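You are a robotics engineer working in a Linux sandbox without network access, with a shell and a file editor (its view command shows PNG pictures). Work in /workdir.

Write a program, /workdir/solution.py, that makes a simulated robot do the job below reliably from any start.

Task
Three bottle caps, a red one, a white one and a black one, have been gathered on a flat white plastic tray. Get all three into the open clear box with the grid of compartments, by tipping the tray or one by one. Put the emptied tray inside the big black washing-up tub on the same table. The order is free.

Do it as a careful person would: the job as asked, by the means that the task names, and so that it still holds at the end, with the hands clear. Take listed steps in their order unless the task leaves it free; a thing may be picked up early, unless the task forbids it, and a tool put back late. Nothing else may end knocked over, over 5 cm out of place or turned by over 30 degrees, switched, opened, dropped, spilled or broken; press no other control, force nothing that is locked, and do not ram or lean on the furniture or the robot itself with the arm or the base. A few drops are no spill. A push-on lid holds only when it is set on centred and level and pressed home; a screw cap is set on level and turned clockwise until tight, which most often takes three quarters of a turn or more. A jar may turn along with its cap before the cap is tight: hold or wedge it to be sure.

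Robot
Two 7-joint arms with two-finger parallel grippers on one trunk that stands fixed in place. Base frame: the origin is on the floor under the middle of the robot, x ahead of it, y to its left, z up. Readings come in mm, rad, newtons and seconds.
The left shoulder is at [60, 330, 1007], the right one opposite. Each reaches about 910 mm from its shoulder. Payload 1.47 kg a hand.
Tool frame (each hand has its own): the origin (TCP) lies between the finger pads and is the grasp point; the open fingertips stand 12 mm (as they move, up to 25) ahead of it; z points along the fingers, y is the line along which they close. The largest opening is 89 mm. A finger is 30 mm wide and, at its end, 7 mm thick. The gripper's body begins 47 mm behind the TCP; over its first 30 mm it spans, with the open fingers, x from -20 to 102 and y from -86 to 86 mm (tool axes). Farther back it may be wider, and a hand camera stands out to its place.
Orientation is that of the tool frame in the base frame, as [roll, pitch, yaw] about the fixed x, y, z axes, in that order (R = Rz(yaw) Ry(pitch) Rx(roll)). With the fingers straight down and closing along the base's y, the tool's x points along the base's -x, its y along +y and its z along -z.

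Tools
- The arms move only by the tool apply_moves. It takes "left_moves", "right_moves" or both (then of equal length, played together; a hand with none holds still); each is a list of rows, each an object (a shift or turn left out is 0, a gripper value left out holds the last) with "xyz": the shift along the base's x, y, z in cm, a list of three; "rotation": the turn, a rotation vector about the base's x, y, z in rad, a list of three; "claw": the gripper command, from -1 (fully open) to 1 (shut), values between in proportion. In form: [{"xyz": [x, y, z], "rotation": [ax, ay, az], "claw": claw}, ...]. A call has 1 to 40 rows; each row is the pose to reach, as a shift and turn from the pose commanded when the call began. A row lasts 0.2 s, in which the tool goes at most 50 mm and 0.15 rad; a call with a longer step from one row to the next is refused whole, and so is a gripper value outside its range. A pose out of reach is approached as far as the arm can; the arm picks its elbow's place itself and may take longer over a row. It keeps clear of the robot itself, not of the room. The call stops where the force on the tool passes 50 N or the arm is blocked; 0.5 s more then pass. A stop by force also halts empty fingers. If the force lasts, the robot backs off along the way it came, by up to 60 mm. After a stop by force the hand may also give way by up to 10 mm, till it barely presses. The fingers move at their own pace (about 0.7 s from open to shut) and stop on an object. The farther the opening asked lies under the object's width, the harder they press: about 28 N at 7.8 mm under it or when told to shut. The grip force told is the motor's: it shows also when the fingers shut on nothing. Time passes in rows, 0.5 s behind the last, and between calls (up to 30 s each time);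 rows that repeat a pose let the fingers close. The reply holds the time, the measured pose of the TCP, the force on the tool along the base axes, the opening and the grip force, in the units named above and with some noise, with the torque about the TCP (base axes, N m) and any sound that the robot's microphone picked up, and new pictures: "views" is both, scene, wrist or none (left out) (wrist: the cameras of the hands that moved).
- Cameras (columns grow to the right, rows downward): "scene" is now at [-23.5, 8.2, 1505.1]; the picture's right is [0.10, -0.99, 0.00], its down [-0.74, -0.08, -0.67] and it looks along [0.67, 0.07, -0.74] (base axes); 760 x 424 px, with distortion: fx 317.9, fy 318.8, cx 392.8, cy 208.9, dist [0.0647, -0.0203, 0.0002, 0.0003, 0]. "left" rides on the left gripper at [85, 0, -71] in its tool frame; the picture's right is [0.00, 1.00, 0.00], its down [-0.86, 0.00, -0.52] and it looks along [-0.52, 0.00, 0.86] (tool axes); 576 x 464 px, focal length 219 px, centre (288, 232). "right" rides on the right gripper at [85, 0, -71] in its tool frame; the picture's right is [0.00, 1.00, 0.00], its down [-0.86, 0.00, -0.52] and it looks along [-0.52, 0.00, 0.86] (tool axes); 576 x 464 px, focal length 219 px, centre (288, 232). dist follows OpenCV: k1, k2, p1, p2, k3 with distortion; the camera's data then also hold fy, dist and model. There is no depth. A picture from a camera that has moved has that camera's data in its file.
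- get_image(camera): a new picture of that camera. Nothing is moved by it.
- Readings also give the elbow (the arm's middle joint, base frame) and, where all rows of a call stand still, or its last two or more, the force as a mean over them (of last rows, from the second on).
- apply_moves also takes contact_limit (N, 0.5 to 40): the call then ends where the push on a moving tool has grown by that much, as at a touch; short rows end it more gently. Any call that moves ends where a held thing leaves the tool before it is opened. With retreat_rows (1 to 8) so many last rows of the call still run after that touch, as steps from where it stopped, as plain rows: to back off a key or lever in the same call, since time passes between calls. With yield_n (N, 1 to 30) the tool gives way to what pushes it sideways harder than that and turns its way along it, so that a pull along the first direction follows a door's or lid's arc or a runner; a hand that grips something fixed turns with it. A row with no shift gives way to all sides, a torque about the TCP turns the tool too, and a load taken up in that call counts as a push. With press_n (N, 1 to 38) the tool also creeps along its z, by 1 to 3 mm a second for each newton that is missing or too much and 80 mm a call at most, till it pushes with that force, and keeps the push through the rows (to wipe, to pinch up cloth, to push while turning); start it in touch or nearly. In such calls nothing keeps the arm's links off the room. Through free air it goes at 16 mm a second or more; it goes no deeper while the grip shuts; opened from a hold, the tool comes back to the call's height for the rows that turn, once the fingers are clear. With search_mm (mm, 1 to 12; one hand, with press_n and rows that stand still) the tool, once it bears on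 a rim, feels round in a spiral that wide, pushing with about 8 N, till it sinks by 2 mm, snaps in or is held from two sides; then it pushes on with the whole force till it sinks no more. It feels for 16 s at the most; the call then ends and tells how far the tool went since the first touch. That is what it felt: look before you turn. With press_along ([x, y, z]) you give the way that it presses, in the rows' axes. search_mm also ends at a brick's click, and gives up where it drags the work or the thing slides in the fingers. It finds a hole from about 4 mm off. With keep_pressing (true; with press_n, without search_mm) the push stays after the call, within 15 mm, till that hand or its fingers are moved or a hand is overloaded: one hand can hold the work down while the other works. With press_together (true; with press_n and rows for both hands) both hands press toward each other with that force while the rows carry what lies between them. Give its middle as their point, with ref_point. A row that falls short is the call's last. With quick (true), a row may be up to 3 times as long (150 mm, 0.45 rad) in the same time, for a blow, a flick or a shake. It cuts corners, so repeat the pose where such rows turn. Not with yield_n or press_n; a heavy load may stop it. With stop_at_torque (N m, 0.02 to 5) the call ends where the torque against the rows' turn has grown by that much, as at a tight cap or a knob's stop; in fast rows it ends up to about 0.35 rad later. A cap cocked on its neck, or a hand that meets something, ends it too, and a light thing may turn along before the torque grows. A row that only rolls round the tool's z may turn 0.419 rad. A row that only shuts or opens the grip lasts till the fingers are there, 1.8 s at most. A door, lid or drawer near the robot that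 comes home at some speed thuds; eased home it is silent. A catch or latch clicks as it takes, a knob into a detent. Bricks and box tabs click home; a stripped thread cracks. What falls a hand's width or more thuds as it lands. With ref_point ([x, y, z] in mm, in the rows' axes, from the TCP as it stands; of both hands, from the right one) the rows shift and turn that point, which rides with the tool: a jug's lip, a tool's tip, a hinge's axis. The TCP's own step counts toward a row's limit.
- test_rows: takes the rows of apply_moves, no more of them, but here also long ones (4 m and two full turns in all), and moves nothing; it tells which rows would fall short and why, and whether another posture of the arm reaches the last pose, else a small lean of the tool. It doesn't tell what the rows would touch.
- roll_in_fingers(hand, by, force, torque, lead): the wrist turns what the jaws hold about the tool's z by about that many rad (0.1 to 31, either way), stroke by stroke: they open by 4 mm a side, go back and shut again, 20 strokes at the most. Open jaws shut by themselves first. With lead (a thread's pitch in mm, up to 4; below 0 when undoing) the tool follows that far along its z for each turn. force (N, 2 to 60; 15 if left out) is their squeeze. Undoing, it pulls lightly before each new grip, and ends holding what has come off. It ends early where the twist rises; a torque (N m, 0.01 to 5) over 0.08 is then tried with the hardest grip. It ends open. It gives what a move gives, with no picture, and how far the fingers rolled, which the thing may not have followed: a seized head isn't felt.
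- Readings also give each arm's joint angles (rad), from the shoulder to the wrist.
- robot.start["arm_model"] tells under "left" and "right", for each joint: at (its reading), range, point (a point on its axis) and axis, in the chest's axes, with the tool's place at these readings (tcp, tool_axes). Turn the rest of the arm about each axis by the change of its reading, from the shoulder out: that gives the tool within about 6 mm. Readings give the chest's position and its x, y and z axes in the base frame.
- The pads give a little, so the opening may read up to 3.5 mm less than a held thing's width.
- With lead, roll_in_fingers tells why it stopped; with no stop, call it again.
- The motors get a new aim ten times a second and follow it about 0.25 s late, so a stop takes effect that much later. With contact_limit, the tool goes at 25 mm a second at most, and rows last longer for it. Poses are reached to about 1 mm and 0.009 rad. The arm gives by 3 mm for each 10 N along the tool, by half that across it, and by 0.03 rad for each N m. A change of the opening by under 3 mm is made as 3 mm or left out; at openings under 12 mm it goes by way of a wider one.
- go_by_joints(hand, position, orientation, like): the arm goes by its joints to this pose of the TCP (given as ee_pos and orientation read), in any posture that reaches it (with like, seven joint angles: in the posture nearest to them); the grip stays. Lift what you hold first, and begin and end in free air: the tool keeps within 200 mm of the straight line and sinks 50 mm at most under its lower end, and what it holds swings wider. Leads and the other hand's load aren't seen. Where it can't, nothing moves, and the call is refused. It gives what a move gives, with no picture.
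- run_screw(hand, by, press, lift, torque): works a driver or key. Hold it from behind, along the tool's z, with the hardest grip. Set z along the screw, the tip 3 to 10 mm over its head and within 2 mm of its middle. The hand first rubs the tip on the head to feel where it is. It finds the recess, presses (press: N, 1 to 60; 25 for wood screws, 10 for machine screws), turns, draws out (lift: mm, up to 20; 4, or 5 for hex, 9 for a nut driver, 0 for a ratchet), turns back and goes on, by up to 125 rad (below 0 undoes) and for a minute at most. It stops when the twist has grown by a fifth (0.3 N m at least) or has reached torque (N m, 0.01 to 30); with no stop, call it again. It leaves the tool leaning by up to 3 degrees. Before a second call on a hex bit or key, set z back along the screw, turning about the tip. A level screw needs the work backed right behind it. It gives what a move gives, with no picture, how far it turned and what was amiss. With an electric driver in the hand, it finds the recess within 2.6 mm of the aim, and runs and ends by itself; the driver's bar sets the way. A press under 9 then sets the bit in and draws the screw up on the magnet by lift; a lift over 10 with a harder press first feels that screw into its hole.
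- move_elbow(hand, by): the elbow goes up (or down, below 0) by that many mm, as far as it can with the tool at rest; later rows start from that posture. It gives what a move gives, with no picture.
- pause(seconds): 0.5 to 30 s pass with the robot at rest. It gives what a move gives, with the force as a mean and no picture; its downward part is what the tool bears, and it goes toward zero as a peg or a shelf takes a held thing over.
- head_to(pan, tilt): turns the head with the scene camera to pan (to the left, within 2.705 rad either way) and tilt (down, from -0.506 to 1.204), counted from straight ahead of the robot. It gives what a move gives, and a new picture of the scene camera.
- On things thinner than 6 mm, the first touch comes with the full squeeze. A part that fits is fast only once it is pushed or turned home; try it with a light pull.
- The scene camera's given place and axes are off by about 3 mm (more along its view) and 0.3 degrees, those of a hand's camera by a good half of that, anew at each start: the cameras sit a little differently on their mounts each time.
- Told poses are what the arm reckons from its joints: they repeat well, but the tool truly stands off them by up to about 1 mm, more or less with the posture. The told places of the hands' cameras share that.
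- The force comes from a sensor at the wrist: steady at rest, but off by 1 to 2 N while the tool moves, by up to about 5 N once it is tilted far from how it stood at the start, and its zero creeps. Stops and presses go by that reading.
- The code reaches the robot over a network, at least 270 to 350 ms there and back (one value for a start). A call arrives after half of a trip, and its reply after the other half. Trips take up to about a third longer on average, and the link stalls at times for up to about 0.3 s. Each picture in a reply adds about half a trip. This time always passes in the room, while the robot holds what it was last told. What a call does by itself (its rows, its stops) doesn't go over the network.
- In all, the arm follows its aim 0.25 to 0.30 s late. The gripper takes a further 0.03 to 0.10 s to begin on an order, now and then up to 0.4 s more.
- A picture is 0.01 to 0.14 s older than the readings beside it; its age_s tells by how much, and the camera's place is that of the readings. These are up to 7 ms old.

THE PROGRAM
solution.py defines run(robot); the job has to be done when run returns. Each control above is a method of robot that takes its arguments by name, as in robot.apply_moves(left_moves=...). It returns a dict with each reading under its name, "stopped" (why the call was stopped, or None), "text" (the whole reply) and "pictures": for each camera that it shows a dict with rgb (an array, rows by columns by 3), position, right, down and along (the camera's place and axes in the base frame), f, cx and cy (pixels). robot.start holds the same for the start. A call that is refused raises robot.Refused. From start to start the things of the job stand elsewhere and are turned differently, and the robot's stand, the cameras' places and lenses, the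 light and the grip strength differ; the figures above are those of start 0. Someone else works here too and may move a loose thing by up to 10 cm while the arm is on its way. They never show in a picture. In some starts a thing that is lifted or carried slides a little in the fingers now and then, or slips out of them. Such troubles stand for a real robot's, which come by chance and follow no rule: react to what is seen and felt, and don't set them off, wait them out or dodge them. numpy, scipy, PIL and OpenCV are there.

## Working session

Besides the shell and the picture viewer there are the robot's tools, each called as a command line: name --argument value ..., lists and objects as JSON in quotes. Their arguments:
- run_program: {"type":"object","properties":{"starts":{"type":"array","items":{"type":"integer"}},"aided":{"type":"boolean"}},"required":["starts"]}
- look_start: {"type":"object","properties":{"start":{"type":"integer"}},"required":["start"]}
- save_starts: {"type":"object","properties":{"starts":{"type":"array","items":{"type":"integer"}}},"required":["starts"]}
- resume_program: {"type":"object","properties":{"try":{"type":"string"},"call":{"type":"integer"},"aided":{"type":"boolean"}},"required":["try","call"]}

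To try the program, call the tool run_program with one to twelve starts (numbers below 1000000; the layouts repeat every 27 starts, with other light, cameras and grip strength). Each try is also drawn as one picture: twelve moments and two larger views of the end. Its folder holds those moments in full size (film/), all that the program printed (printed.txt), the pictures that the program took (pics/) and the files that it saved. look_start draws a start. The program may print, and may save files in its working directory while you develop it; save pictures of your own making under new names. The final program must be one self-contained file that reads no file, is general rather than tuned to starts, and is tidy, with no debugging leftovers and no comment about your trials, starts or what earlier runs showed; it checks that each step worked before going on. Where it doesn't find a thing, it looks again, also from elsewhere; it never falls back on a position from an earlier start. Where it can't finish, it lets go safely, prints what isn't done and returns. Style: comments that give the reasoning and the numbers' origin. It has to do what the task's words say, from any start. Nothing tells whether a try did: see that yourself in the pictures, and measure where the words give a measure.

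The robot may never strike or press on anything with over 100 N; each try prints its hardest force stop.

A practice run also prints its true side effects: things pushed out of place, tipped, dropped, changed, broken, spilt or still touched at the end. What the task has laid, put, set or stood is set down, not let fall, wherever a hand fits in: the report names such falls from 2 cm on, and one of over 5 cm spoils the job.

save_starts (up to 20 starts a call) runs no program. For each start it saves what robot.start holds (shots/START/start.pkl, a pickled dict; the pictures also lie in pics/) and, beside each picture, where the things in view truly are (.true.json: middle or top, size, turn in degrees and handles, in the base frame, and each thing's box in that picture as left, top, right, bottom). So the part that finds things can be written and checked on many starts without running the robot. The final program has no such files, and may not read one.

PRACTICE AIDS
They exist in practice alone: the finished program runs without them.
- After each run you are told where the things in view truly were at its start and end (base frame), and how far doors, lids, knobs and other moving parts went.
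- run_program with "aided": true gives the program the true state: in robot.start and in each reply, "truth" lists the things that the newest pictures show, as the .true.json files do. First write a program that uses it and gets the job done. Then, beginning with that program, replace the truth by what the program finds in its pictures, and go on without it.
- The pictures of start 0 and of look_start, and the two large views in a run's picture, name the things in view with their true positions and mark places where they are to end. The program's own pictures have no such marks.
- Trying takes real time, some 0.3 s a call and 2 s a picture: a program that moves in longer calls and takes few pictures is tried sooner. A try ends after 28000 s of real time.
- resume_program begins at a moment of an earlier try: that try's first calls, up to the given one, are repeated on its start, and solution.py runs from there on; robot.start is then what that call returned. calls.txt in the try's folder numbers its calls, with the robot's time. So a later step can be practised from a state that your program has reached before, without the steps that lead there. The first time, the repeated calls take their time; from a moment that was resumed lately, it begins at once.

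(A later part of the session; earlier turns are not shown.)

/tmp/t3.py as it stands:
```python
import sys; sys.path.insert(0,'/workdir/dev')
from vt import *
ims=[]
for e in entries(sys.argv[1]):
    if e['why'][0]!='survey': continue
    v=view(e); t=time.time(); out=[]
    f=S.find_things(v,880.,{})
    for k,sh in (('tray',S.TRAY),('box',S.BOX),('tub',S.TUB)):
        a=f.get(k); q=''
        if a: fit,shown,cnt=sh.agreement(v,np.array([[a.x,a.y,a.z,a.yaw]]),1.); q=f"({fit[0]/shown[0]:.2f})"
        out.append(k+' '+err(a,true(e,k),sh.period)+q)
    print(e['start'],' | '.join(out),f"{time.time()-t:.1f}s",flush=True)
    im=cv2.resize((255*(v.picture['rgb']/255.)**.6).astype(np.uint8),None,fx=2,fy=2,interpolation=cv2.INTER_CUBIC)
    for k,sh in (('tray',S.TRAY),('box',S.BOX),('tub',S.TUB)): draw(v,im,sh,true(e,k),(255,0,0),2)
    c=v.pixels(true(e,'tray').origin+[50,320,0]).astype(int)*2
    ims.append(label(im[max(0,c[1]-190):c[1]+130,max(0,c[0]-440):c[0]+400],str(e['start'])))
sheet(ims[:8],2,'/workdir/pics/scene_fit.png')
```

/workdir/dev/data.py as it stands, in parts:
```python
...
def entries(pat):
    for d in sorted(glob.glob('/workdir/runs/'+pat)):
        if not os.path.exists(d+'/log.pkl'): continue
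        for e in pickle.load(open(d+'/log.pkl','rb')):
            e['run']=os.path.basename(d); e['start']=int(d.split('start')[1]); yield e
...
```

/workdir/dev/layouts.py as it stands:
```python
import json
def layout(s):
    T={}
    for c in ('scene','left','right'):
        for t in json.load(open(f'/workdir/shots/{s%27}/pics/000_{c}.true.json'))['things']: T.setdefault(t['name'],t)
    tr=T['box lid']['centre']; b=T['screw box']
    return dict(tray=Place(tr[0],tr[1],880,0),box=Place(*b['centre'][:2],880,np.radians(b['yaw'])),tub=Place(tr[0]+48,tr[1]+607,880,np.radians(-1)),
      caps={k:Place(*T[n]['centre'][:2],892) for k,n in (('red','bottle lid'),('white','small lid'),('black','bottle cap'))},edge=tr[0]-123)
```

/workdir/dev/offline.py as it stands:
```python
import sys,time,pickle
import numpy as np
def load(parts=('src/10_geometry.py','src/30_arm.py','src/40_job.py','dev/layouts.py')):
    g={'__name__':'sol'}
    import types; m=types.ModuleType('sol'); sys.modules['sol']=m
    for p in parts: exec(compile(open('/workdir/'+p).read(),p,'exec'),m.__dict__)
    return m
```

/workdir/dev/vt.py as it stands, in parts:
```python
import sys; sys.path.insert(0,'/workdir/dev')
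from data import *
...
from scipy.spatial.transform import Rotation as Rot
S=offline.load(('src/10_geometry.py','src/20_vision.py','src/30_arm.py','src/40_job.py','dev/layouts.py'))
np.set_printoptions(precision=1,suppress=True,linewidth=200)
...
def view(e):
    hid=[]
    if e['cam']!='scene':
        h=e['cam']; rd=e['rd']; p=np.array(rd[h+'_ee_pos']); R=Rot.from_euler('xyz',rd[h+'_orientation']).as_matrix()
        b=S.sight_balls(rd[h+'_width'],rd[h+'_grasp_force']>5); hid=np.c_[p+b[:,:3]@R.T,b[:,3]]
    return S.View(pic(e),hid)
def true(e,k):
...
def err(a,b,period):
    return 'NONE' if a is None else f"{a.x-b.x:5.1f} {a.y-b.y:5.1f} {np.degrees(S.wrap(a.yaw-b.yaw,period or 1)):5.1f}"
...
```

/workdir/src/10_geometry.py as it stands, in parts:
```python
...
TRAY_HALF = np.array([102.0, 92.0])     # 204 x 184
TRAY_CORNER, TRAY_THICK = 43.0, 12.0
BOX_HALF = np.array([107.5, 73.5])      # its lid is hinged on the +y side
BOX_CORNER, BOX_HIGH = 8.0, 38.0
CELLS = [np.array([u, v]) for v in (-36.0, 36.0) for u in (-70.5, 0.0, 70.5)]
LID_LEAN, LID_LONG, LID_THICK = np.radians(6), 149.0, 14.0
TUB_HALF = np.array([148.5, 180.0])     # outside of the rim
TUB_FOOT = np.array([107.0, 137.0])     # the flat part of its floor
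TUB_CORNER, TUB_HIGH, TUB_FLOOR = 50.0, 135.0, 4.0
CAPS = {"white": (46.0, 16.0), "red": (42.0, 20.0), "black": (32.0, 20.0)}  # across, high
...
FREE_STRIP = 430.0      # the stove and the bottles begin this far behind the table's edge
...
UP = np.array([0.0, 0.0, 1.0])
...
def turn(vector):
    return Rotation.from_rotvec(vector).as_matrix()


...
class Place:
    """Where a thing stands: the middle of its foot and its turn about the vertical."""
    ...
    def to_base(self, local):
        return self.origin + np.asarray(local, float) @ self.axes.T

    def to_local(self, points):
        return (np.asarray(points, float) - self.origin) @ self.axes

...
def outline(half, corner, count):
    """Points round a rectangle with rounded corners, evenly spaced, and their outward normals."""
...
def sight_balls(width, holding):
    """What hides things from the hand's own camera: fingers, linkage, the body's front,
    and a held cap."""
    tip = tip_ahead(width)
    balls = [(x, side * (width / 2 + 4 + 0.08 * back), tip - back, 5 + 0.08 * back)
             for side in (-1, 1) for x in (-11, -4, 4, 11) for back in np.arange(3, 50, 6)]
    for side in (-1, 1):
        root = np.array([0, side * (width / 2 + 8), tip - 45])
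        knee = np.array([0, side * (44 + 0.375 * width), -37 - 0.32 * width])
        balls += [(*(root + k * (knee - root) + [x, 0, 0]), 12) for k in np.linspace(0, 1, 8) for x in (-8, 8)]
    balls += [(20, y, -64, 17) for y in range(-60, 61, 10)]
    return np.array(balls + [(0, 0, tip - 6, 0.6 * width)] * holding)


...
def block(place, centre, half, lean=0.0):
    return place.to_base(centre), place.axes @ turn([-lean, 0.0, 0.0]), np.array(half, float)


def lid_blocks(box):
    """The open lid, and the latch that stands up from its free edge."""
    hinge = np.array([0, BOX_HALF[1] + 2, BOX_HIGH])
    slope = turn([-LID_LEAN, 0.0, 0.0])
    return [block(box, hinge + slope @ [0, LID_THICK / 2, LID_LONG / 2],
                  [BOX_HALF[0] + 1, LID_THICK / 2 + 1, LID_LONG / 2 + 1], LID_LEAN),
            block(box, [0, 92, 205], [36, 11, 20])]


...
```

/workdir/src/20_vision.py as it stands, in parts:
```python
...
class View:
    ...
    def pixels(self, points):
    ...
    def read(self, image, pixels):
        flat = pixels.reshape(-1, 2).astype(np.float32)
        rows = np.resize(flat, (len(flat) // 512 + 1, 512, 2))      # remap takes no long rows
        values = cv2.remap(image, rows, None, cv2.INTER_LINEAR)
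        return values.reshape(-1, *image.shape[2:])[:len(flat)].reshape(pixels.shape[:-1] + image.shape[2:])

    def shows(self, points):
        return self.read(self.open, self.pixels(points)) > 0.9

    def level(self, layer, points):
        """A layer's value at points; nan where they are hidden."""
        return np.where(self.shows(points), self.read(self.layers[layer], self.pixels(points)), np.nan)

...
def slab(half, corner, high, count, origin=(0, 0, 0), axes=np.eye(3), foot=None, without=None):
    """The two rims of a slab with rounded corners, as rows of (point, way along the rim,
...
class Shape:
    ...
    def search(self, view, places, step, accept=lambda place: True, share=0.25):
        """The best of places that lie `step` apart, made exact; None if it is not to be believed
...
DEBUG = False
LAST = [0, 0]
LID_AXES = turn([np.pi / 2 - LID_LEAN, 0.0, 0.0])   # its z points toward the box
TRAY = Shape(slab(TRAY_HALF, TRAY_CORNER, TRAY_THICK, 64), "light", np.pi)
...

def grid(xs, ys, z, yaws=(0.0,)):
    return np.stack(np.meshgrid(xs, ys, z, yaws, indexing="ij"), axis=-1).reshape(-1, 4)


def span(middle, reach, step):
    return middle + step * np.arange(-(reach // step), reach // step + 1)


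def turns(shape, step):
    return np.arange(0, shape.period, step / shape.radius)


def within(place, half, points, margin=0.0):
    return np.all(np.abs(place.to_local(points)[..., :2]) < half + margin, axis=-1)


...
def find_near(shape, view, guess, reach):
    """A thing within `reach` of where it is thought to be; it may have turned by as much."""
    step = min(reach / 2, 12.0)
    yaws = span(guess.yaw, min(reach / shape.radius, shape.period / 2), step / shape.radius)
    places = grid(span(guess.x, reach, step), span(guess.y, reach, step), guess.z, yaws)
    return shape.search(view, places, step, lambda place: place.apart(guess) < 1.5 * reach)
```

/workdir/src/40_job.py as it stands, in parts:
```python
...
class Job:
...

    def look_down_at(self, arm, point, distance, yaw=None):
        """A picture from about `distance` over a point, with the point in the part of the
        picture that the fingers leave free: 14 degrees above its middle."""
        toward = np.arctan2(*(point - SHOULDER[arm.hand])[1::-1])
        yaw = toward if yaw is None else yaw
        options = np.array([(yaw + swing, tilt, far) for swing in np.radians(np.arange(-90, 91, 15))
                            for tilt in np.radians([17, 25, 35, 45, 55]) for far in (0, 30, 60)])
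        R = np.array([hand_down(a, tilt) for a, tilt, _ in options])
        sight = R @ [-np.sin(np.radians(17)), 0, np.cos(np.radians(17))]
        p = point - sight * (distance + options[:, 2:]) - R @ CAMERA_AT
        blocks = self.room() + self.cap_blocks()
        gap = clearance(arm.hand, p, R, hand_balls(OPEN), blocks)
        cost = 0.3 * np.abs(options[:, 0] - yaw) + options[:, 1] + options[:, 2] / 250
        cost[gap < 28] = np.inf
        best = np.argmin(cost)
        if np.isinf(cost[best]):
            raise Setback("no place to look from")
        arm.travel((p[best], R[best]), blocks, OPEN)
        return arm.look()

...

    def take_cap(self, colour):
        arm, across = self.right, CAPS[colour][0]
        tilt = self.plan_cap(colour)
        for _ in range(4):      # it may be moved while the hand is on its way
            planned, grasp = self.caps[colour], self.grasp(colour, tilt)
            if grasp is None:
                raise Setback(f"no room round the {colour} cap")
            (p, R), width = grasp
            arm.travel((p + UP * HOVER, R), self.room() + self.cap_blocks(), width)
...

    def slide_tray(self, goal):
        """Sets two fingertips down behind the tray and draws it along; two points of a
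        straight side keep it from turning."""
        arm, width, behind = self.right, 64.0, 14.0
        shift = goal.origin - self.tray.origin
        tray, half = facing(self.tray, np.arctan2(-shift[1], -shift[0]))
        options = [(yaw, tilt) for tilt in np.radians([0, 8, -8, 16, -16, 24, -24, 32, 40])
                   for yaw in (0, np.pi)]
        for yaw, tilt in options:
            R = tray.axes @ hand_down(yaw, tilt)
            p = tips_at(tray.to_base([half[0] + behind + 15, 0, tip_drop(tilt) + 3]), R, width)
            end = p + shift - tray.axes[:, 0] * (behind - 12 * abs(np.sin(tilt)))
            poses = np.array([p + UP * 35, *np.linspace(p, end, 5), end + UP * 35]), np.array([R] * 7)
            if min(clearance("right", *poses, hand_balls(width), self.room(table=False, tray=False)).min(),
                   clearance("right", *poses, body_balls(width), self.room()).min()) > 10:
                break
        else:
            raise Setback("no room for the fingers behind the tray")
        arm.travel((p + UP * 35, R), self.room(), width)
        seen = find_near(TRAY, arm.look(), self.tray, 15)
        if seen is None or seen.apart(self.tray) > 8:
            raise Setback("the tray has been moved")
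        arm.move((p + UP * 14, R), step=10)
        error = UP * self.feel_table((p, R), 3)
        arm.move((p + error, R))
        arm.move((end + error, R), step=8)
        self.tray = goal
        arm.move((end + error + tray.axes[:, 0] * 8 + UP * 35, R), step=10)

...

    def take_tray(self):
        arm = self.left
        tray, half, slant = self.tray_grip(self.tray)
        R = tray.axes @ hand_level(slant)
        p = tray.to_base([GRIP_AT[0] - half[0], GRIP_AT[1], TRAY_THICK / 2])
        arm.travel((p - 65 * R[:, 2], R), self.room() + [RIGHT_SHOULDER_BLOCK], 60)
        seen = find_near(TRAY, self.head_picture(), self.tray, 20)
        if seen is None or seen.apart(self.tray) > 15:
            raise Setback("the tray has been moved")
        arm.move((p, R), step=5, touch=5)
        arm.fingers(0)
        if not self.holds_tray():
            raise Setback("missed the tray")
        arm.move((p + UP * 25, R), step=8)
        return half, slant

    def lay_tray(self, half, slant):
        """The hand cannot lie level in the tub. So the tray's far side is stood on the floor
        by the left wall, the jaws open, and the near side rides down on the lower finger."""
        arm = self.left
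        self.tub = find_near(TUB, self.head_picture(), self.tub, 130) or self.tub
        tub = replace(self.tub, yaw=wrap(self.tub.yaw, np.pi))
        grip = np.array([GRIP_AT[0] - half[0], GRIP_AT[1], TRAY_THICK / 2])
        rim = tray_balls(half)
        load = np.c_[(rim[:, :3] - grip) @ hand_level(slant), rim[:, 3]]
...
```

View /workdir/pics/mask.png

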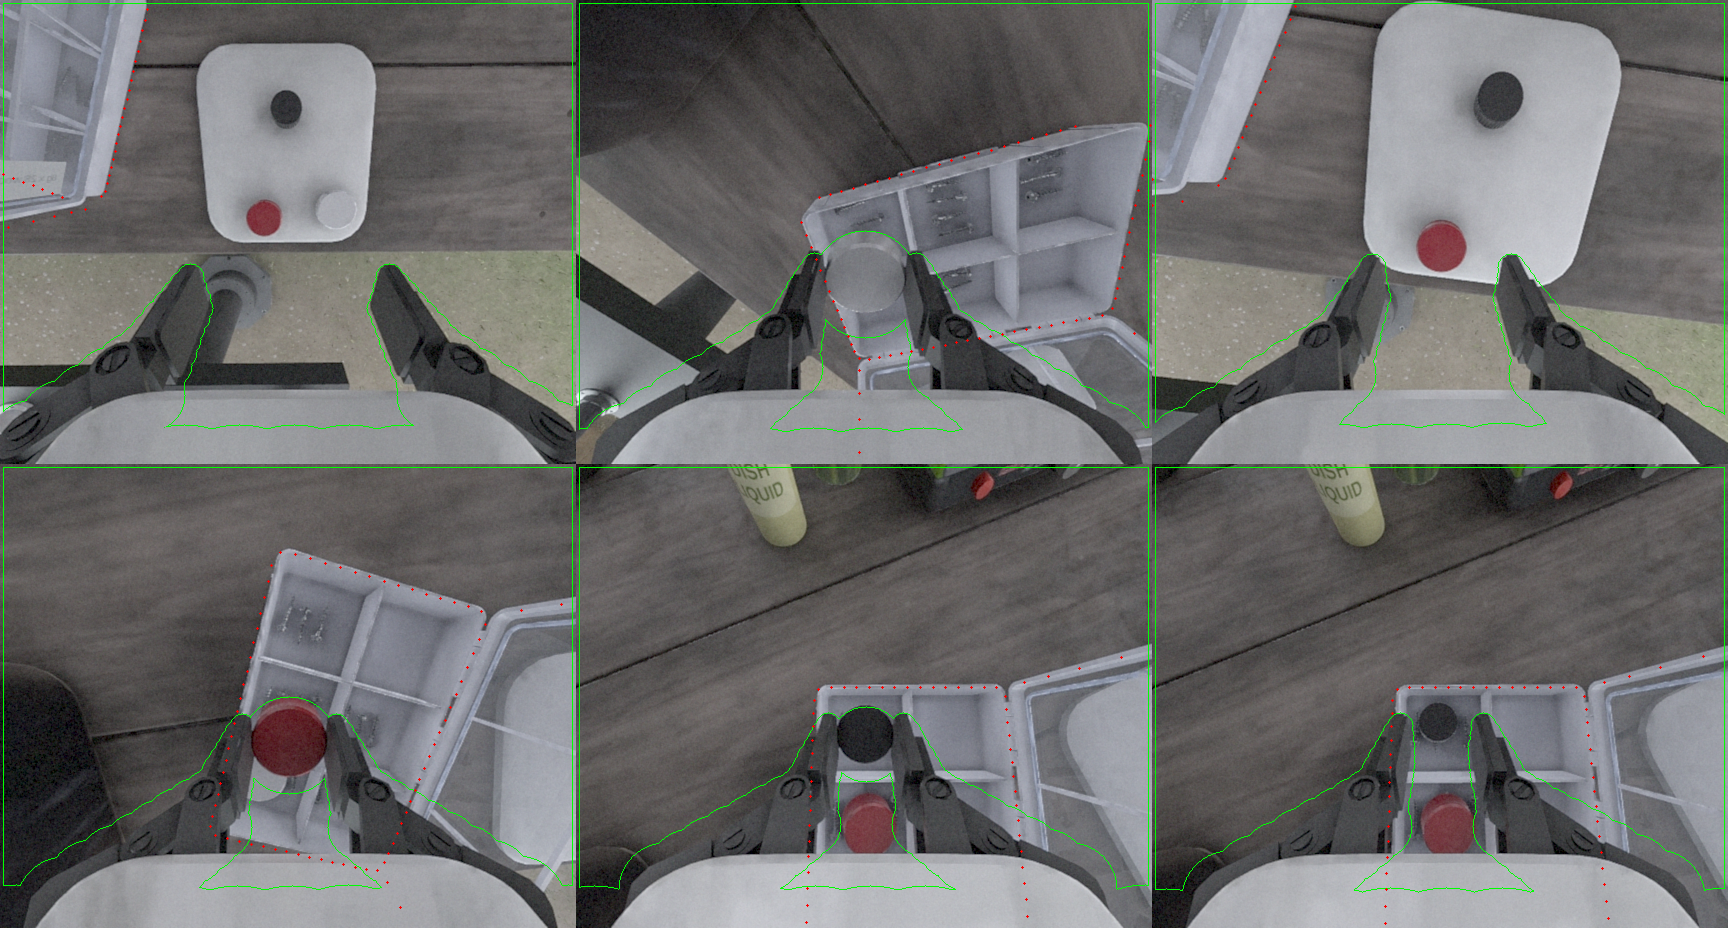

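```bash
cd /workdir && python3 - <<'EOF'
s=open('src/10_geometry.py').read()
s=s.replace("balls += [(20, y, -64, 17) for y in range(-60, 61, 10)]","balls += [(22, y, -58 - back, 14) for y in range(-50, 51, 10) for back in (0, 12)]")
s=s.replace("BOX_HALF = np.array([107.5, 73.5])  ","BOX_HALF = np.array([107.5, 72.5])  ")
s=s.replace("for v in (-36.0, 36.0) for u in (-70.5, 0.0, 70.5)]","for v in (-35.5, 35.5) for u in (-70.5, 0.0, 70.5)]")
s=s.replace("LID_LEAN, LID_LONG, LID_THICK = np.radians(6), 149.0, 14.0","LID_LEAN, LID_LONG, LID_THICK = np.radians(6), 147.0, 12.0\nHINGE = np.array([0.0, 74.5, 39.0])\nLATCH_HALF = np.array([37.0, 19.0])     # a flap on the lid's free edge")
s=s.replace("TUB_FOOT = np.array([107.0, 137.0])     # the flat part of its floor","TUB_MOUTH = np.array([136.0, 166.5])    # inside of the rim\nTUB_FOOT = np.array([107.0, 137.0])     # the flat part of its floor")
s=s.replace('''    hinge = np.array([0, BOX_HALF[1] + 2, BOX_HIGH])
    slope = turn([-LID_LEAN, 0.0, 0.0])
    return [block(box, hinge + slope @ [0, LID_THICK / 2, LID_LONG / 2],
                  [BOX_HALF[0] + 1, LID_THICK / 2 + 1, LID_LONG / 2 + 1], LID_LEAN),
            block(box, [0, 92, 205], [36, 11, 20])]''','''    slope = turn([-LID_LEAN, 0.0, 0.0])
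    return [block(box, HINGE + slope @ [0, LID_THICK / 2, LID_LONG / 2],
                  [BOX_HALF[0] + 1, LID_THICK / 2 + 2, LID_LONG / 2 + 2], LID_LEAN),
            block(box, HINGE + slope @ [0, -1, LID_LONG + LATCH_HALF[1]], [LATCH_HALF[0], 12, LATCH_HALF[1]])]''')
open('src/10_geometry.py','w').write(s)

s=open('src/20_vision.py').read()
i=s.index('LID_AXES = '); j=s.index('def grid(')
s=s[:i]+'''LID_AXES = turn([np.pi / 2 - LID_LEAN, 0.0, 0.0])   # its y runs up the lid, its z toward the box
TRAY = Shape(slab(TRAY_HALF, TRAY_CORNER, TRAY_THICK, 64), "light", np.pi, least=0.6)
BOX = Shape(np.concatenate([
    slab(BOX_HALF, BOX_CORNER, BOX_HIGH, 72, foot=BOX_HALF - [2, 1]),
    slab([BOX_HALF[0], LID_LONG / 2], BOX_CORNER, LID_THICK, 48, axes=LID_AXES, without=[0, -1, 0],
         origin=HINGE + LID_AXES @ [0, LID_LONG / 2, -LID_THICK]),
    slab(LATCH_HALF, 2, 2, 16, axes=LID_AXES, without=[0, -1, 0],
         origin=HINGE + LID_AXES @ [0, LID_LONG + LATCH_HALF[1], 7])]), "light", 2 * np.pi, least=0.45)
# The tub's glossy rim is as bright as the table, so it is the dark mouth inside it that shows.
TUB = Shape(np.concatenate([slab(TUB_MOUTH, TUB_CORNER, TUB_HIGH + 3, 80, foot=TUB_FOOT - [0, 4]),
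                            slab(TUB_MOUTH, TUB_CORNER, 0.1, 60, origin=UP * (TUB_HIGH + 3))]), "dark", np.pi)


def cap_shape(colour, on_side=False):
    across, high = CAPS[colour]
    radius, layer = across / 2, {"white": "light", "red": "red", "black": "dark"}[colour]
    faint = 0.04 if colour == "white" else 0.2      # on the tray, white shows by its shading only
    if on_side:
        axes = turn([np.pi / 2, 0.0, 0.0])
        return Shape(slab([radius] * 2, radius, high, 32, [0, high / 2, radius], axes), layer, np.pi, faint, 0.7)
    if colour == "white":                           # its side is darker than its top and the tray
        return Shape(slab([radius] * 2, radius, 0.1, 32, UP * high), layer, 0, faint, 0.6)
    return Shape(slab([radius] * 2, radius, high, 32), layer, 0, faint, 0.6)


'''+s[j:]
s+='''

def looks_like(colour, view, middles):
    """Whether the colour round these points (n x 3) is the cap's, judged against a ring outside it."""
    ring = outline(np.ones(2), 1.0, 8)[0] * CAPS[colour][0]
    inner, outer = middles[:, None] + 0.17 * ring, middles[:, None] + 0.85 * ring
    redness, light = (np.median(view.read(view.layers[layer], view.pixels(inner)), axis=1)
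                      for layer in ("red", "light"))
    lighter = light - np.median(view.read(view.layers["light"], view.pixels(outer)), axis=1)
    # Red caps read 0.6 to 1.1 in redness, all else under 0.25.
    right = {"red": redness > 0.4, "black": (redness < 0.3) & (lighter < -0.35),
             "white": (redness < 0.3) & (lighter > -0.25)}[colour]
    return right & view.shows(middles)


def find_cap(view, colour, spots, on_side=False):
    """A cap at one of the spots (n x 3, about 4 mm apart), or None."""
    shape, (across, high) = cap_shape(colour, on_side), CAPS[colour]
    top = UP * (0.75 * across if on_side else high)
    spots = spots[looks_like(colour, view, spots + top)]
    yaws = turns(shape, 8) if on_side else [0.0]
    places = np.vstack([np.c_[spots, np.full(len(spots), yaw)] for yaw in yaws])
    return shape.search(view, places, 4.0, lambda place: looks_like(colour, view, (place.origin + top)[None])[0],
                        share=0.45)


def table_spots(view, tray, box, tub, edge):
    """Where a cap can stand within 330 mm of the camera's foot: on the tray or the free table."""
    spots = grid(span(view.eye[0], 330, 4), span(view.eye[1], 330, 4), edge.z)[:, :3]
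    deep = edge.to_local(spots)[:, 0]
    spots = spots[(deep > 0) & (deep < FREE_STRIP - 20) & ~within(box, BOX_HALF, spots, 10)
                  & ~within(tub, TUB_FOOT, spots, 20)]
    spots[within(tray, TRAY_HALF, spots), 2] += TRAY_THICK
    return spots


def cell_with_cap(view, colour, box, cells):
    """The one of these compartments in which the cap lies, or None. Screws lie 4 to 8 mm
    over the table there, and the cap's middle cannot come closer to a wall than its radius."""
    play = 35 - CAPS[colour][0] / 2 + 4
    spots = box.to_base(np.vstack([grid(span(CELLS[k][0], play, 3), span(CELLS[k][1], play, 3), 7.0)[:, :3]
                                   for k in cells]))
    cap = find_cap(view, colour, spots) or find_cap(view, colour, spots - UP * 3, on_side=True)
    if cap is None:
        return None
    off = np.abs(np.array(CELLS)[cells] - box.to_local(cap.origin)[:2]).max(axis=1)
    return cells[np.argmin(off)] if off.min() < play + 5 else None


def find_edge(view, tray):
    """The table's front edge in a picture from above, as a place whose x points into the table:
    the line across which the colour changes all along it. Bands 4 to 16 mm to either side are
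    compared, so that the thin gaps between the planks do not count."""
    along = np.r_[-300:-125:8, 125:300:8]       # left and right of the tray, which may cover it

    def change(places, depths):
        axes = turn(places[:, 3:] * UP)
        line = places[:, None, :3] + along[:, None] * axes[:, None, :, 1]
        inside, outside = (line[:, :, None] + side * np.array(depths)[:, None] * axes[:, None, None, :, 0]
                           for side in (1, -1))
        steps = [np.median(view.level(layer, outside), axis=2) - np.median(view.level(layer, inside), axis=2)
                 for layer in ("light", "green")]
        size = np.hypot(steps[0], 4 * steps[1])     # the ground is greener; hue steps are small
        size = size / np.hypot(size, 0.35)
        return np.nansum(size, axis=1), np.isfinite(size).sum(axis=1)

    places = grid(np.arange(tray.x - 300, tray.x, 4), tray.y, tray.z, np.radians(np.arange(-20, 21, 1.0)))
    total, shown = change(places, [4, 10, 16])
    best = np.argmax(total - 0.4 * shown)
    if DEBUG: print('edge', places[best], total[best] / shown[best], shown[best])
    if shown[best] < 12 or total[best] < 0.5 * shown[best]:
        return None
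    x, _, _, yaw = places[best]
    places = grid(span(x, 8, 0.5), tray.y, tray.z, span(yaw, 0.03, 0.004))
    return Place(*places[np.argmax(change(places, [1.5])[0])])


def tray_in_tub(view, tub):
    """In the tub's shade the tray is grey, but still well lighter than the black floor."""
    places = grid(span(tub.x, 40, 8), span(tub.y, 70, 8), tub.z + TUB_FLOOR, turns(TRAY, 12))
    return TRAY.search(view, places, 8.0, lambda place: within(tub, TUB_FOOT - 45, place.origin)) is not None
'''
open('src/20_vision.py','w').write(s)
EOF
cat > /tmp/t7.py <<'EOF'
import sys; sys.path.insert(0,'/workdir/dev')
from vt import *
from dataclasses import replace
import collections
rng=np.random.default_rng(0)
def jit(p,d,a): return replace(p,x=p.x+rng.uniform(-d,d),y=p.y+rng.uniform(-d,d),yaw=p.yaw+rng.uniform(-a,a))
def q(): return f"({S.LAST[0]:.2f} {S.LAST[1]:.2f})"
for e in entries(sys.argv[1]):
    w=e['why']; 
    if w[0]=='survey': continue
    v=view(e); t=time.time(); out=[]
    tray,box,tub,edge=(true(e,k) for k in('tray','box','tub','edge'))
    def near(sh,p,r,d=10):
        S.LAST[:]=0,0; a=S.find_near(sh,v,jit(p,d,.03),r); return err(a,p,sh.period)+q()
    def caps():
        spots=S.table_spots(v,tray,box,tub,edge)
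        for c in S.CAPS:
            S.LAST[:]=0,0; a=S.find_cap(v,c,spots); b=true(e,c); there=not S.within(box,S.BOX_HALF,b.origin) and v.shows(b.origin+[0,0,18])
            if there or a: out.append(c[0]+(' ' if there else ' FALSE ')+err(a,b,0)[:11]+q())
    if w[0]=='look_down_at' and e['cam']=='right':
        out.append('tray '+near(S.TRAY,tray,130)); a=S.find_edge(v,tray); out.append('edge '+err(a,replace(edge,y=tray.y),7)); caps()
    elif w[0]=='take_cap': caps()
    elif w[0]=='put_cap':
        if e['rd']['right_grasp_force']>5: out.append('box '+near(S.BOX,box,20))
        else:
            for c in S.CAPS:
                b=true(e,c); loc=box.to_local(b.origin)[:2]; k=int(np.argmin(np.abs(np.array(S.CELLS)-loc).max(1))) if S.within(box,S.BOX_HALF,b.origin) else None
                S.LAST[:]=0,0; a=S.cell_with_cap(v,c,box,list(range(6))); out.append(f"{c[0]} {a}/{k}{'' if a==k else ' XX' if a is not None else ' miss'}"+q())
    elif w[0] in('slide_tray','take_tray'): out.append('tray '+near(S.TRAY,tray,20))
    elif w[0]=='lay_tray': out.append('tub '+near(S.TUB,tub,130 if e['cam']=='scene' else 30))
    elif w[0]=='look_down_at': S.LAST[:]=0,0; out.append(f'intub {S.tray_in_tub(v,tub)}'+q())
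    print(w[0],e['cam'],e['start'],e['n'],' | '.join(out),f"{time.time()-t:.1f}s",flush=True)
EOF
export OMP_NUM_THREADS=1; (python3 /tmp/t3.py '01[12]_*'; python3 /tmp/t7.py '012_*') > /tmp/a.txt 2>&1 & python3 /tmp/t7.py '011_*' > /tmp/b.txt 2>&1; wait; cat /tmp/a.txt; sort -s -k1,2 /tmp/b.txt
```

```text
1 tray   2.1  -0.1   0.4(0.98) | box  -1.1  -0.1  -0.2(0.83) | tub  -3.1  -1.5   0.9(0.79) 10.1s
11 tray  -1.9  -0.8   0.4(0.96) | box   0.4   2.4   0.3(0.67) | tub  -1.5   9.9   0.1(0.90) 10.4s
14 tray   6.1   0.1   0.4(0.94) | box   9.0   0.6  -0.5(0.61) | tub   6.1   1.4   1.8(0.93) 9.7s
2 tray  -6.5   4.9   0.4(0.94) | box  -6.5   4.0   1.0(0.72) | tub -11.8   3.5   0.2(0.89) 12.0s
22 tray  -4.4  -1.5   0.4(0.96) | box  -0.5  -3.8  -0.0(0.88) | tub  -1.4   3.1  -0.3(0.89) 9.6s
26 tray   1.2  -4.8  -0.2(0.98) | box   4.9  -4.5  -0.1(0.88) | tub   3.1   1.4   1.8(0.93) 9.4s
4 tray   5.9  -6.5   0.3(0.94) | box   6.2  -6.6   0.1(0.77) | tub   6.2  -5.2   0.1(0.80) 10.4s
7 tray   3.1  -3.4  -0.2(0.84) | box   4.8  -3.9   0.1(0.56) | tub  -0.2  -7.0   0.3(0.87) 11.1s
27 tray   7.4  -4.5   0.5(0.96) | box   9.4  -0.1  -0.4(0.68) | tub   1.8   3.1   0.3(0.88) 9.3s
30 tray   0.2   0.0  -0.4(0.98) | box   7.2   0.0   0.1(0.62) | tub   5.1   1.6  -0.1(0.87) 8.5s
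32 tray  -7.9   3.8   0.4(0.98) | box  -6.4   4.6   0.7(0.82) | tub  -6.4   4.2   0.2(0.86) 8.3s
33 tray   8.4 -10.8  -0.2(0.96) | box   9.8  -4.2  -0.3(0.78) | tub   7.2  -2.8   1.4(0.93) 8.2s
35 tray  -6.5  -1.0   0.4(0.98) | box  -5.9  -2.2  -0.1(0.85) | tub -10.2  -6.5   1.1(0.82) 9.4s
36 tray  -6.0   7.5  -0.1(0.97) | box  -3.5   7.9   0.5(0.83) | tub  -3.4   9.5  -0.5(0.83) 8.5s
37 tray   2.8   1.8   0.7(0.87) | box   8.9   2.9  -0.3(0.77) | tub   7.6   6.4  -0.1(0.90) 8.0s
39 tray  -4.1  -3.1   0.4(0.98) | box  -0.1  -3.1  -0.2(0.72) | tub  -2.2   0.0  -0.1(0.92) 7.6s
40 tray  -8.9  12.4   0.7(0.98) | box  -7.5  10.2  -0.4(0.83) | tub  -6.6  11.0  -0.5(0.92) 7.4s
42 tray   4.2   2.8   0.3(0.90) | box   5.5   4.9  -0.3(0.85) | tub   2.4   4.4   2.0(0.91) 7.5s
43 tray   3.0   5.5   0.8(0.98) | box   4.6   7.0   0.3(0.82) | tub   3.0   9.0   0.2(0.91) 8.0s
44 tray   1.8  -0.5   0.2(0.98) | box   4.4   1.2   0.8(0.67) | tub   2.9   3.8   0.8(0.91) 8.1s
look_down_at right 27 6 tray  -0.3  -5.4   0.6(0.78 1.00) | edge   1.0   0.0   0.3 | w  -3.4  -4.6(0.94 1.00) | r   0.6  -0.6(0.63 1.00) | b  -0.9  -3.1(0.90 1.00) 0.8s
look_down_at right 30 7 tray  -1.8  -4.6   0.2(0.69 1.00) | edge   0.5   0.0  -0.1 | w NONE(0.00 0.00) | r  -2.0  -4.8(0.70 1.00) | b  -3.0  -1.8(0.91 1.00) 0.8s
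look_down_at right 32 8 tray  -0.5   0.1  -0.7(0.77 1.00) | edge   0.5   0.0   0.1 | w NONE(0.00 0.00) | r  -2.1   1.1(0.80 1.00) | b  -1.1   1.6(0.96 1.00) 0.8s
look_down_at right 33 8 tray  -0.7  -3.1   0.1(0.88 1.00) | edge   2.5   0.0   0.0 | w NONE(0.00 0.00) | r   1.5  -5.7(0.67 1.00) | b  -1.0  -3.2(0.95 1.00) 0.8s
look_down_at right 35 8 tray NONE(0.00 0.00) | edge   3.0   0.0   0.0 | w  -0.4   0.0(0.66 1.00) | r   3.6  -1.5(0.72 1.00) | b   1.6   0.5(0.92 1.00) 0.8s
look_down_at right 36 7 tray   0.6  -4.7   0.1(0.65 1.00) | edge   0.5   0.0  -0.2 | w  -1.3  -3.4(0.89 1.00) | r  -0.3  -3.4(0.78 1.00) | b  -0.3  -1.9(0.95 1.00) 0.9s
look_down_at right 37 7 tray NONE(0.00 0.00) | edge   0.5   0.0   0.2 | w 109.4 143.2(0.62 1.00) | r   0.9   1.7(0.86 1.00) | b   0.9   1.7(0.96 1.00) 1.2s
look_down_at right 39 6 tray  -1.1  -3.3   0.3(0.70 1.00) | edge   0.5   0.0   0.0 | w NONE(0.00 0.00) | r   0.7  -2.1(0.75 1.00) | b  -1.8  -0.6(0.91 1.00) 1.1s
look_down_at right 40 7 tray   2.3  -5.0  -0.3(0.66 1.00) | edge   3.0   0.0  -0.1 | w NONE(0.00 0.00) | r   1.0  -2.4(0.88 1.00) | b   2.0  -1.9(0.97 1.00) 1.1s
look_down_at right 42 8 tray   1.0  -0.8   1.2(0.77 1.00) | edge   2.0   0.0   0.2 | w NONE(0.00 0.00) | r  -1.8  -1.4(0.60 1.00) | b  -0.3  -1.4(0.91 1.00) 1.1s
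look_down_at right 43 7 tray NONE(0.00 0.00) | edge   0.5   0.0   0.0 | w   0.7  -0.3(0.93 1.00) | r   1.7   0.7(0.68 1.00) | b   1.7  -0.3(0.94 1.00) 1.1s
look_down_at right 44 8 tray NONE(0.00 0.00) | edge   1.5   0.0   0.0 | w  15.0 357.0(0.62 0.82) | r   2.0  -2.0(0.71 1.00) | b   0.5   0.0(0.92 1.00) 1.1s
lay_tray left 1 88 tub NONE(0.00 0.00) 0.1s
lay_tray left 1 94 tub  -2.6  10.5  -0.2(0.70 0.42) 0.3s
lay_tray left 11 100 tub NONE(0.00 0.00) 0.1s
lay_tray left 11 106 tub  -4.1   9.2  -0.0(0.74 0.35) 0.2s
lay_tray left 14 102 tub NONE(0.00 0.00) 0.1s
lay_tray left 14 110 tub   8.7  10.3   0.4(0.69 0.41) 0.1s
lay_tray left 2 89 tub NONE(0.00 0.00) 0.1s
lay_tray left 2 94 tub  -2.8  16.9   0.2(0.61 0.48) 0.1s
lay_tray left 22 106 tub NONE(0.00 0.00) 0.1s
lay_tray left 22 112 tub  -2.9  18.2   5.8(0.52 0.41) 0.2s
lay_tray left 26 104 tub NONE(0.00 0.00) 0.1s
lay_tray left 26 112 tub  -2.7   8.6   0.4(0.65 0.43) 0.2s
lay_tray left 4 113 tub NONE(0.00 0.00) 0.1s
lay_tray left 4 118 tub  -3.6   4.9  -0.1(0.71 0.41) 0.2s
lay_tray left 7 115 tub NONE(0.00 0.00) 0.1s
lay_tray left 7 121 tub  11.9  11.3   0.3(0.71 0.41) 0.2s
lay_tray scene 1 87 tub  -1.8  -1.2   1.5(0.60 1.00) 0.9s
lay_tray scene 1 95 tub  -3.8  -0.2   0.2(0.68 1.00) 0.8s
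lay_tray scene 11 99 tub  -0.8  10.1   0.2(0.85 1.00) 1.0s
lay_tray scene 11 107 tub  -1.9   9.3   0.9(0.83 1.00) 0.9s
lay_tray scene 14 101 tub   6.9   1.2   1.7(0.91 1.00) 0.6s
lay_tray scene 14 111 tub   6.0   1.5   1.8(0.90 1.00) 0.7s
lay_tray scene 2 88 tub -11.8   3.8  -0.4(0.67 1.00) 0.7s
lay_tray scene 2 95 tub -11.6   4.0   0.4(0.84 1.00) 0.7s
lay_tray scene 22 105 tub  -0.6   2.8  -0.3(0.90 1.00) 1.0s
lay_tray scene 22 113 tub  -1.0   2.1  -1.0(0.86 1.00) 0.9s
lay_tray scene 26 103 tub   4.6   1.7   1.8(0.92 1.00) 0.9s
lay_tray scene 26 113 tub   3.0   1.1   1.7(0.88 1.00) 0.9s
lay_tray scene 4 112 tub   8.3  -5.7   1.6(0.61 1.00) 0.8s
lay_tray scene 4 119 tub   5.9 -43.2   0.4(0.70 1.00) 0.9s
lay_tray scene 7 114 tub  -0.6  -6.7   0.1(0.72 1.00) 0.9s
lay_tray scene 7 122 tub  -0.1  -7.0   0.2(0.87 1.00) 0.8s
look_down_at left 1 104 intub True(0.88 1.00) 0.2s
look_down_at left 11 116 intub True(0.66 1.00) 0.3s
look_down_at left 14 120 intub True(0.88 1.00) 0.3s
look_down_at left 2 104 intub True(0.94 1.00) 0.2s
look_down_at left 22 122 intub True(0.97 1.00) 0.3s
look_down_at left 26 122 intub True(0.69 1.00) 0.3s
look_down_at left 4 128 intub True(0.84 1.00) 0.3s
look_down_at left 7 131 intub True(0.88 1.00) 0.3s
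look_down_at right 1 6 tray NONE(0.00 0.00) | edge   3.5   0.0   0.0 | w -23.8 335.9(0.70 1.00) | r   2.7  -0.1(0.89 1.00) | b   2.7   0.4(0.95 1.00) 1.2s
look_down_at right 1 63 tray NONE(0.00 0.00) | edge   3.0   0.0   0.0 | w FALSE -87.1  74.9(0.68 1.00) 1.3s
look_down_at right 1 76 tray NONE(0.00 0.00) | edge   2.0   0.0   0.2 1.2s
look_down_at right 11 7 tray NONE(0.00 0.00) | edge  -0.5   0.0   0.0 | w  -1.8   1.6(0.72 1.00) | r  -0.3   0.1(0.78 1.00) | b  -0.8   1.6(0.93 1.00) 1.2s
look_down_at right 11 75 tray NONE(0.00 0.00) | edge   0.0   0.0   0.0 1.1s
look_down_at right 11 88 tray NONE(0.00 0.00) | edge  -1.0   0.0   0.0 1.0s
look_down_at right 14 6 tray  -2.3  -2.5   0.4(0.88 1.00) | edge  -1.0   0.0   0.0 | w NONE(0.00 0.00) | r  -3.5  -3.3(0.83 1.00) | b  -3.0  -2.3(0.95 1.00) 1.2s
look_down_at right 14 78 tray  -2.5  -2.4   0.2(0.93 1.00) | edge  -1.0   0.0   0.0 0.9s
look_down_at right 14 91 tray  -2.0  -2.6   0.3(0.91 1.00) | edge  -2.5   0.0   0.1 0.7s
look_down_at right 2 7 tray NONE(0.00 0.00) | edge   0.5   0.0   0.2 | w  -0.2   2.1(0.95 1.00) | r   0.3   0.1(0.85 1.00) | b   0.3   1.1(0.92 1.00) 1.1s
look_down_at right 2 65 tray NONE(0.00 0.00) | edge   0.5   0.0   0.2 0.9s
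look_down_at right 2 78 tray NONE(0.00 0.00) | edge  -0.5   0.0   0.2 1.1s
look_down_at right 22 7 tray   3.0  -0.4  -0.1(0.68 1.00) | edge   5.0   0.0  -0.2 | w   2.5   1.8(0.66 1.00) | r   0.0   3.3(0.65 1.00) | b   2.0   2.3(0.92 1.00) 0.9s
look_down_at right 22 82 tray   2.9  -0.7   0.2(0.69 1.00) | edge   5.0   0.0   0.0 1.2s
look_down_at right 22 95 tray   3.5  -0.6   0.6(0.66 1.00) | edge   3.5   0.0  -0.1 1.2s
look_down_at right 26 7 tray  -1.0   0.2  -0.7(0.70 1.00) | edge   4.5   0.0  -0.2 | w NONE(0.00 0.00) | r   4.3  -0.3(0.73 1.00) | b   1.8   0.7(0.93 1.00) 1.1s
look_down_at right 26 80 tray   2.7  -1.8  -0.1(0.69 1.00) | edge   4.5   0.0  -0.3 1.1s
look_down_at right 26 93 tray   2.8  -1.6  -0.1(0.68 1.00) | edge   2.5   0.0  -0.2 1.0s
look_down_at right 4 7 tray NONE(0.00 0.00) | edge   6.0   0.0  -0.5 | w   2.9  -3.3(0.81 1.00) | r   3.9  -3.3(0.78 1.00) | b   4.4  -3.3(0.94 1.00) 1.1s
look_down_at right 4 88 tray NONE(0.00 0.00) | edge   5.5   0.0  -0.5 1.1s
look_down_at right 4 101 tray NONE(0.00 0.00) | edge   4.0   0.0  -0.3 1.0s
look_down_at right 7 6 tray NONE(0.00 0.00) | edge   2.0   0.0   0.2 | w   0.4   2.0(0.87 1.00) | r  -0.6   0.5(0.65 1.00) | b   1.4   2.0(0.95 1.00) 1.1s
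look_down_at right 7 66 tray NONE(0.00 0.00) | edge   2.0   0.0   0.1 | b   1.0   2.1(0.95 1.00) 1.0s
look_down_at right 7 91 tray NONE(0.00 0.00) | edge   2.0   0.0   0.2 1.1s
look_down_at right 7 104 tray NONE(0.00 0.00) | edge   1.0   0.0   0.2 1.0s
put_cap right 1 19 box  -0.3   1.0  -0.4(0.79 0.35) 0.2s
put_cap right 1 25 w 0/0(0.66 1.00) | r None/None(0.00 0.00) | b None/None(0.00 0.00) 0.2s
put_cap right 1 37 box   0.6   1.8   0.0(0.86 0.46) 0.2s
put_cap right 1 43 w 0/0(0.77 1.00) | r 1/1(0.90 1.00) | b 4/None XX(0.67 1.00) 0.1s
put_cap right 1 54 box   2.5   1.9   1.1(0.87 0.27) 0.2s
put_cap right 1 59 w None/0 miss(0.00 0.00) | r 1/1(0.84 1.00) | b 2/2(0.88 1.00) 0.1s
put_cap right 11 21 box  -2.2   2.1  -0.5(0.79 0.50) 0.2s
put_cap right 11 27 w 0/0(0.98 1.00) | r None/None(0.00 0.00) | b None/None(0.00 0.00) 0.2s
put_cap right 11 43 box  -1.9   1.1  -0.4(0.74 0.47) 0.2s
put_cap right 11 48 w 0/0(0.96 1.00) | r 1/1(0.78 1.00) | b None/None(0.00 0.00) 0.2s
put_cap right 11 63 box  -0.9  -0.8  -0.2(0.50 0.44) 0.3s
put_cap right 11 68 w 0/0(0.72 1.00) | r 1/1(0.91 1.00) | b 2/2(0.75 1.00) 0.1s
put_cap right 14 20 box   5.1 -17.0   0.1(0.53 0.45) 0.2s
put_cap right 14 26 w 1/1(0.90 1.00) | r None/None(0.00 0.00) | b None/None(0.00 0.00) 0.2s
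put_cap right 14 44 box   7.1 -15.8   0.5(0.60 0.32) 0.2s
put_cap right 14 50 w None/1 miss(0.00 0.00) | r 2/2(0.76 1.00) | b None/None(0.00 0.00) 0.3s
put_cap right 14 67 box   9.3 -19.7  -0.1(0.63 0.35) 0.2s
put_cap right 14 72 w 1/1(0.64 1.00) | r None/2 miss(0.00 0.00) | b 0/0(0.68 1.00) 0.2s
put_cap right 2 20 box  -0.4   1.6   0.6(0.77 0.48) 0.2s
put_cap right 2 26 w 1/1(0.91 1.00) | r None/None(0.00 0.00) | b None/None(0.00 0.00) 0.1s
put_cap right 2 38 box  -0.8   0.9   0.5(0.75 0.33) 0.2s
put_cap right 2 44 w None/1 miss(0.00 0.00) | r 2/2(0.80 1.00) | b None/None(0.00 0.00) 0.3s
put_cap right 2 56 box   1.3  -1.9   0.2(0.76 0.35) 0.2s
put_cap right 2 61 w None/1 miss(0.00 0.00) | r None/2 miss(0.00 0.00) | b 0/0(0.73 1.00) 0.2s
put_cap right 22 28 box  -0.4   2.7  -0.2(0.77 0.50) 0.1s
put_cap right 22 33 w 2/2(0.76 1.00) | r None/None(0.00 0.00) | b None/None(0.00 0.00) 0.1s
put_cap right 22 49 box   1.8   0.7   0.0(0.77 0.39) 0.1s
put_cap right 22 54 w 2/2(0.63 0.69) | r 1/1(0.94 1.00) | b None/None(0.00 0.00) 0.1s
put_cap right 22 70 box   0.2  -1.1  -0.3(0.83 0.57) 0.2s
put_cap right 22 75 w None/2 miss(0.00 0.00) | r 1/1(0.70 1.00) | b 5/5(0.84 0.69) 0.2s
put_cap right 26 22 box  -0.3   3.0  -0.0(0.76 0.52) 0.2s
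put_cap right 26 28 w None/2 miss(0.00 0.00) | r None/None(0.00 0.00) | b None/None(0.00 0.00) 0.3s
put_cap right 26 45 box   2.0  -1.2  -0.0(0.80 0.43) 0.2s
put_cap right 26 50 w 2/2(0.60 0.62) | r 1/1(0.94 1.00) | b None/None(0.00 0.00) 0.2s
put_cap right 26 69 box   1.9  -1.4  -0.0(0.84 0.28) 0.2s
put_cap right 26 74 w None/2 miss(0.00 0.00) | r 1/1(0.76 0.92) | b 0/0(0.92 1.00) 0.2s
put_cap right 4 20 box   2.5  -0.4  -0.4(0.86 0.46) 0.2s
put_cap right 4 25 w 0/0(0.93 1.00) | r None/None(0.00 0.00) | b None/None(0.00 0.00) 0.2s
put_cap right 4 54 box   3.3  -3.3  -0.6(0.71 0.51) 0.2s
put_cap right 4 59 w 0/0(0.75 1.00) | r 2/2(0.90 1.00) | b 0/None XX(0.77 1.00) 0.3s
put_cap right 4 76 box   1.1   0.6  -0.2(0.86 0.38) 0.2s
put_cap right 4 81 w 0/0(0.94 0.48) | r 2/2(0.92 1.00) | b 1/1(0.91 1.00) 0.1s
put_cap right 7 20 box  -0.3  -0.9   0.2(0.76 0.36) 0.2s
put_cap right 7 25 w 2/2(0.82 1.00) | r None/None(0.00 0.00) | b None/None(0.00 0.00) 0.1s
put_cap right 7 45 box   1.0  -0.2   0.3(0.80 0.46) 0.2s
put_cap right 7 50 w 2/2(0.72 1.00) | r 1/1(0.89 1.00) | b None/None(0.00 0.00) 0.2s
put_cap right 7 81 box NONE(0.00 0.00) 0.3s
put_cap right 7 86 w None/2 miss(0.00 0.00) | r None/1 miss(0.00 0.00) | b 5/5(0.96 1.00) 0.3s
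slide_tray right 1 67 tray NONE(0.00 0.00) 0.1s
slide_tray right 11 79 tray NONE(0.00 0.00) 0.1s
slide_tray right 14 82 tray NONE(0.00 0.00) 0.1s
slide_tray right 2 69 tray NONE(0.00 0.00) 0.1s
slide_tray right 22 86 tray NONE(0.00 0.00) 0.1s
slide_tray right 26 84 tray NONE(0.00 0.00) 0.1s
slide_tray right 4 92 tray NONE(0.00 0.00) 0.1s
slide_tray right 7 95 tray NONE(0.00 0.00) 0.1s
take_cap right 1 10 w   4.2   0.0(0.81 1.00) | r   3.2  -2.5(0.78 1.00) | b NONE(0.00 0.00) 0.2s
take_cap right 1 29 r   4.2   2.0(0.84 1.00) | b   2.2   1.0(0.97 1.00) 0.3s
take_cap right 1 47 b   2.7   0.8(0.98 1.00) 0.3s
take_cap right 11 11 w NONE(0.00 0.00) | r  -2.9   2.4(0.65 1.00) | b  -0.4   2.4(0.97 1.00) 0.3s
take_cap right 11 33 r   2.1   0.9(0.77 1.00) | b   0.1   1.9(0.94 1.00) 0.3s
take_cap right 11 55 b  -0.6   1.5(0.98 1.00) 0.3s
take_cap right 14 10 w NONE(0.00 0.00) | r  -3.2  -6.3(0.74 1.00) | b  -2.2  -2.8(0.98 1.00) 0.3s
take_cap right 14 33 w FALSE -18.1  61.0(0.61 0.78) | r  -3.6  -1.5(0.86 1.00) | b  -2.6  -0.5(0.97 1.00) 0.3s
take_cap right 14 58 b  -0.4  -2.5(0.96 1.00) 0.3s
take_cap right 2 11 w   1.6   0.6(0.92 1.00) | r  -0.9   0.6(0.80 1.00) | b   0.1   0.6(0.98 1.00) 0.3s
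take_cap right 2 30 r   0.2   0.6(0.93 1.00) | b   0.7   1.1(0.97 1.00) 0.3s
take_cap right 2 49 w FALSE -125.0 -517(0.65 0.71) | b   0.0   1.1(0.98 1.00) 0.3s
take_cap right 22 11 r  -0.9   1.9(0.70 1.00) | b   1.6   0.4(0.95 1.00) 0.4s
take_cap right 22 14 w NONE(0.00 0.00) | r NONE(0.00 0.00) | b   1.1   2.8(0.94 1.00) 0.2s
take_cap right 22 17 w NONE(0.00 0.00) | r NONE(0.00 0.00) | b   1.7   3.1(0.96 1.00) 0.2s
take_cap right 22 39 r   2.3  -2.1(0.77 1.00) | b   3.3  -0.6(0.98 1.00) 0.2s
take_cap right 22 60 b   3.3   0.9(0.98 1.00) 0.3s
take_cap right 26 11 w NONE(0.00 0.00) | r   3.7  -2.7(0.66 1.00) | b   1.2  -0.2(0.93 1.00) 0.3s
take_cap right 26 34 r   5.2   0.5(0.73 1.00) | b   1.7   1.5(0.97 1.00) 0.3s
take_cap right 26 58 b   2.6  -0.3(0.98 1.00) 0.3s
take_cap right 4 11 w   5.2  -2.1(0.63 1.00) | r NONE(0.00 0.00) | b   4.7  -2.1(0.98 0.91) 0.4s
take_cap right 4 32 r   5.3  -2.4(0.90 1.00) | b   4.3  -2.4(0.97 1.00) 0.4s
take_cap right 4 41 r   1.9  -2.7(0.73 1.00) | b   3.9  -2.2(0.97 1.00) 0.2s
take_cap right 4 44 r   7.0  -0.6(0.70 1.00) | b   4.5  -2.1(0.98 1.00) 0.2s
take_cap right 4 67 b   4.5  -1.8(0.98 1.00) 0.3s
take_cap right 7 10 w   3.7  -1.1(0.80 1.00) | r  -0.3   1.4(0.86 1.00) 0.3s
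take_cap right 7 34 w FALSE  32.5 -239.(0.75 0.73) | r   2.5   1.5(0.79 1.00) | b   0.5   2.0(0.97 0.84) 0.3s
take_cap right 7 55 w FALSE  23.8 -314.(0.61 0.60) | b   0.3   1.7(0.99 1.00) 0.3s
take_cap right 7 70 w FALSE -78.7 -107.(0.61 1.00) | b  -0.2   2.0(0.99 1.00) 0.3s
take_tray scene 1 83 tray   1.9  -0.3   0.4(0.96 1.00) 0.1s
take_tray scene 11 95 tray  -0.3  -1.0  -0.0(0.88 1.00) 0.1s
take_tray scene 14 97 tray   6.0   0.6  -0.4(0.92 1.00) 0.1s
take_tray scene 2 84 tray  -5.5   5.2  -0.6(0.89 1.00) 0.2s
take_tray scene 22 101 tray  -4.1  -1.8   0.1(0.93 1.00) 0.2s
take_tray scene 26 99 tray  -0.3  -3.7  -0.0(0.94 1.00) 0.1s
take_tray scene 4 108 tray   4.9  -7.1  -0.7(0.94 1.00) 0.1s
take_tray scene 7 110 tray   3.4  -2.8   0.5(0.94 1.00) 0.1s
```

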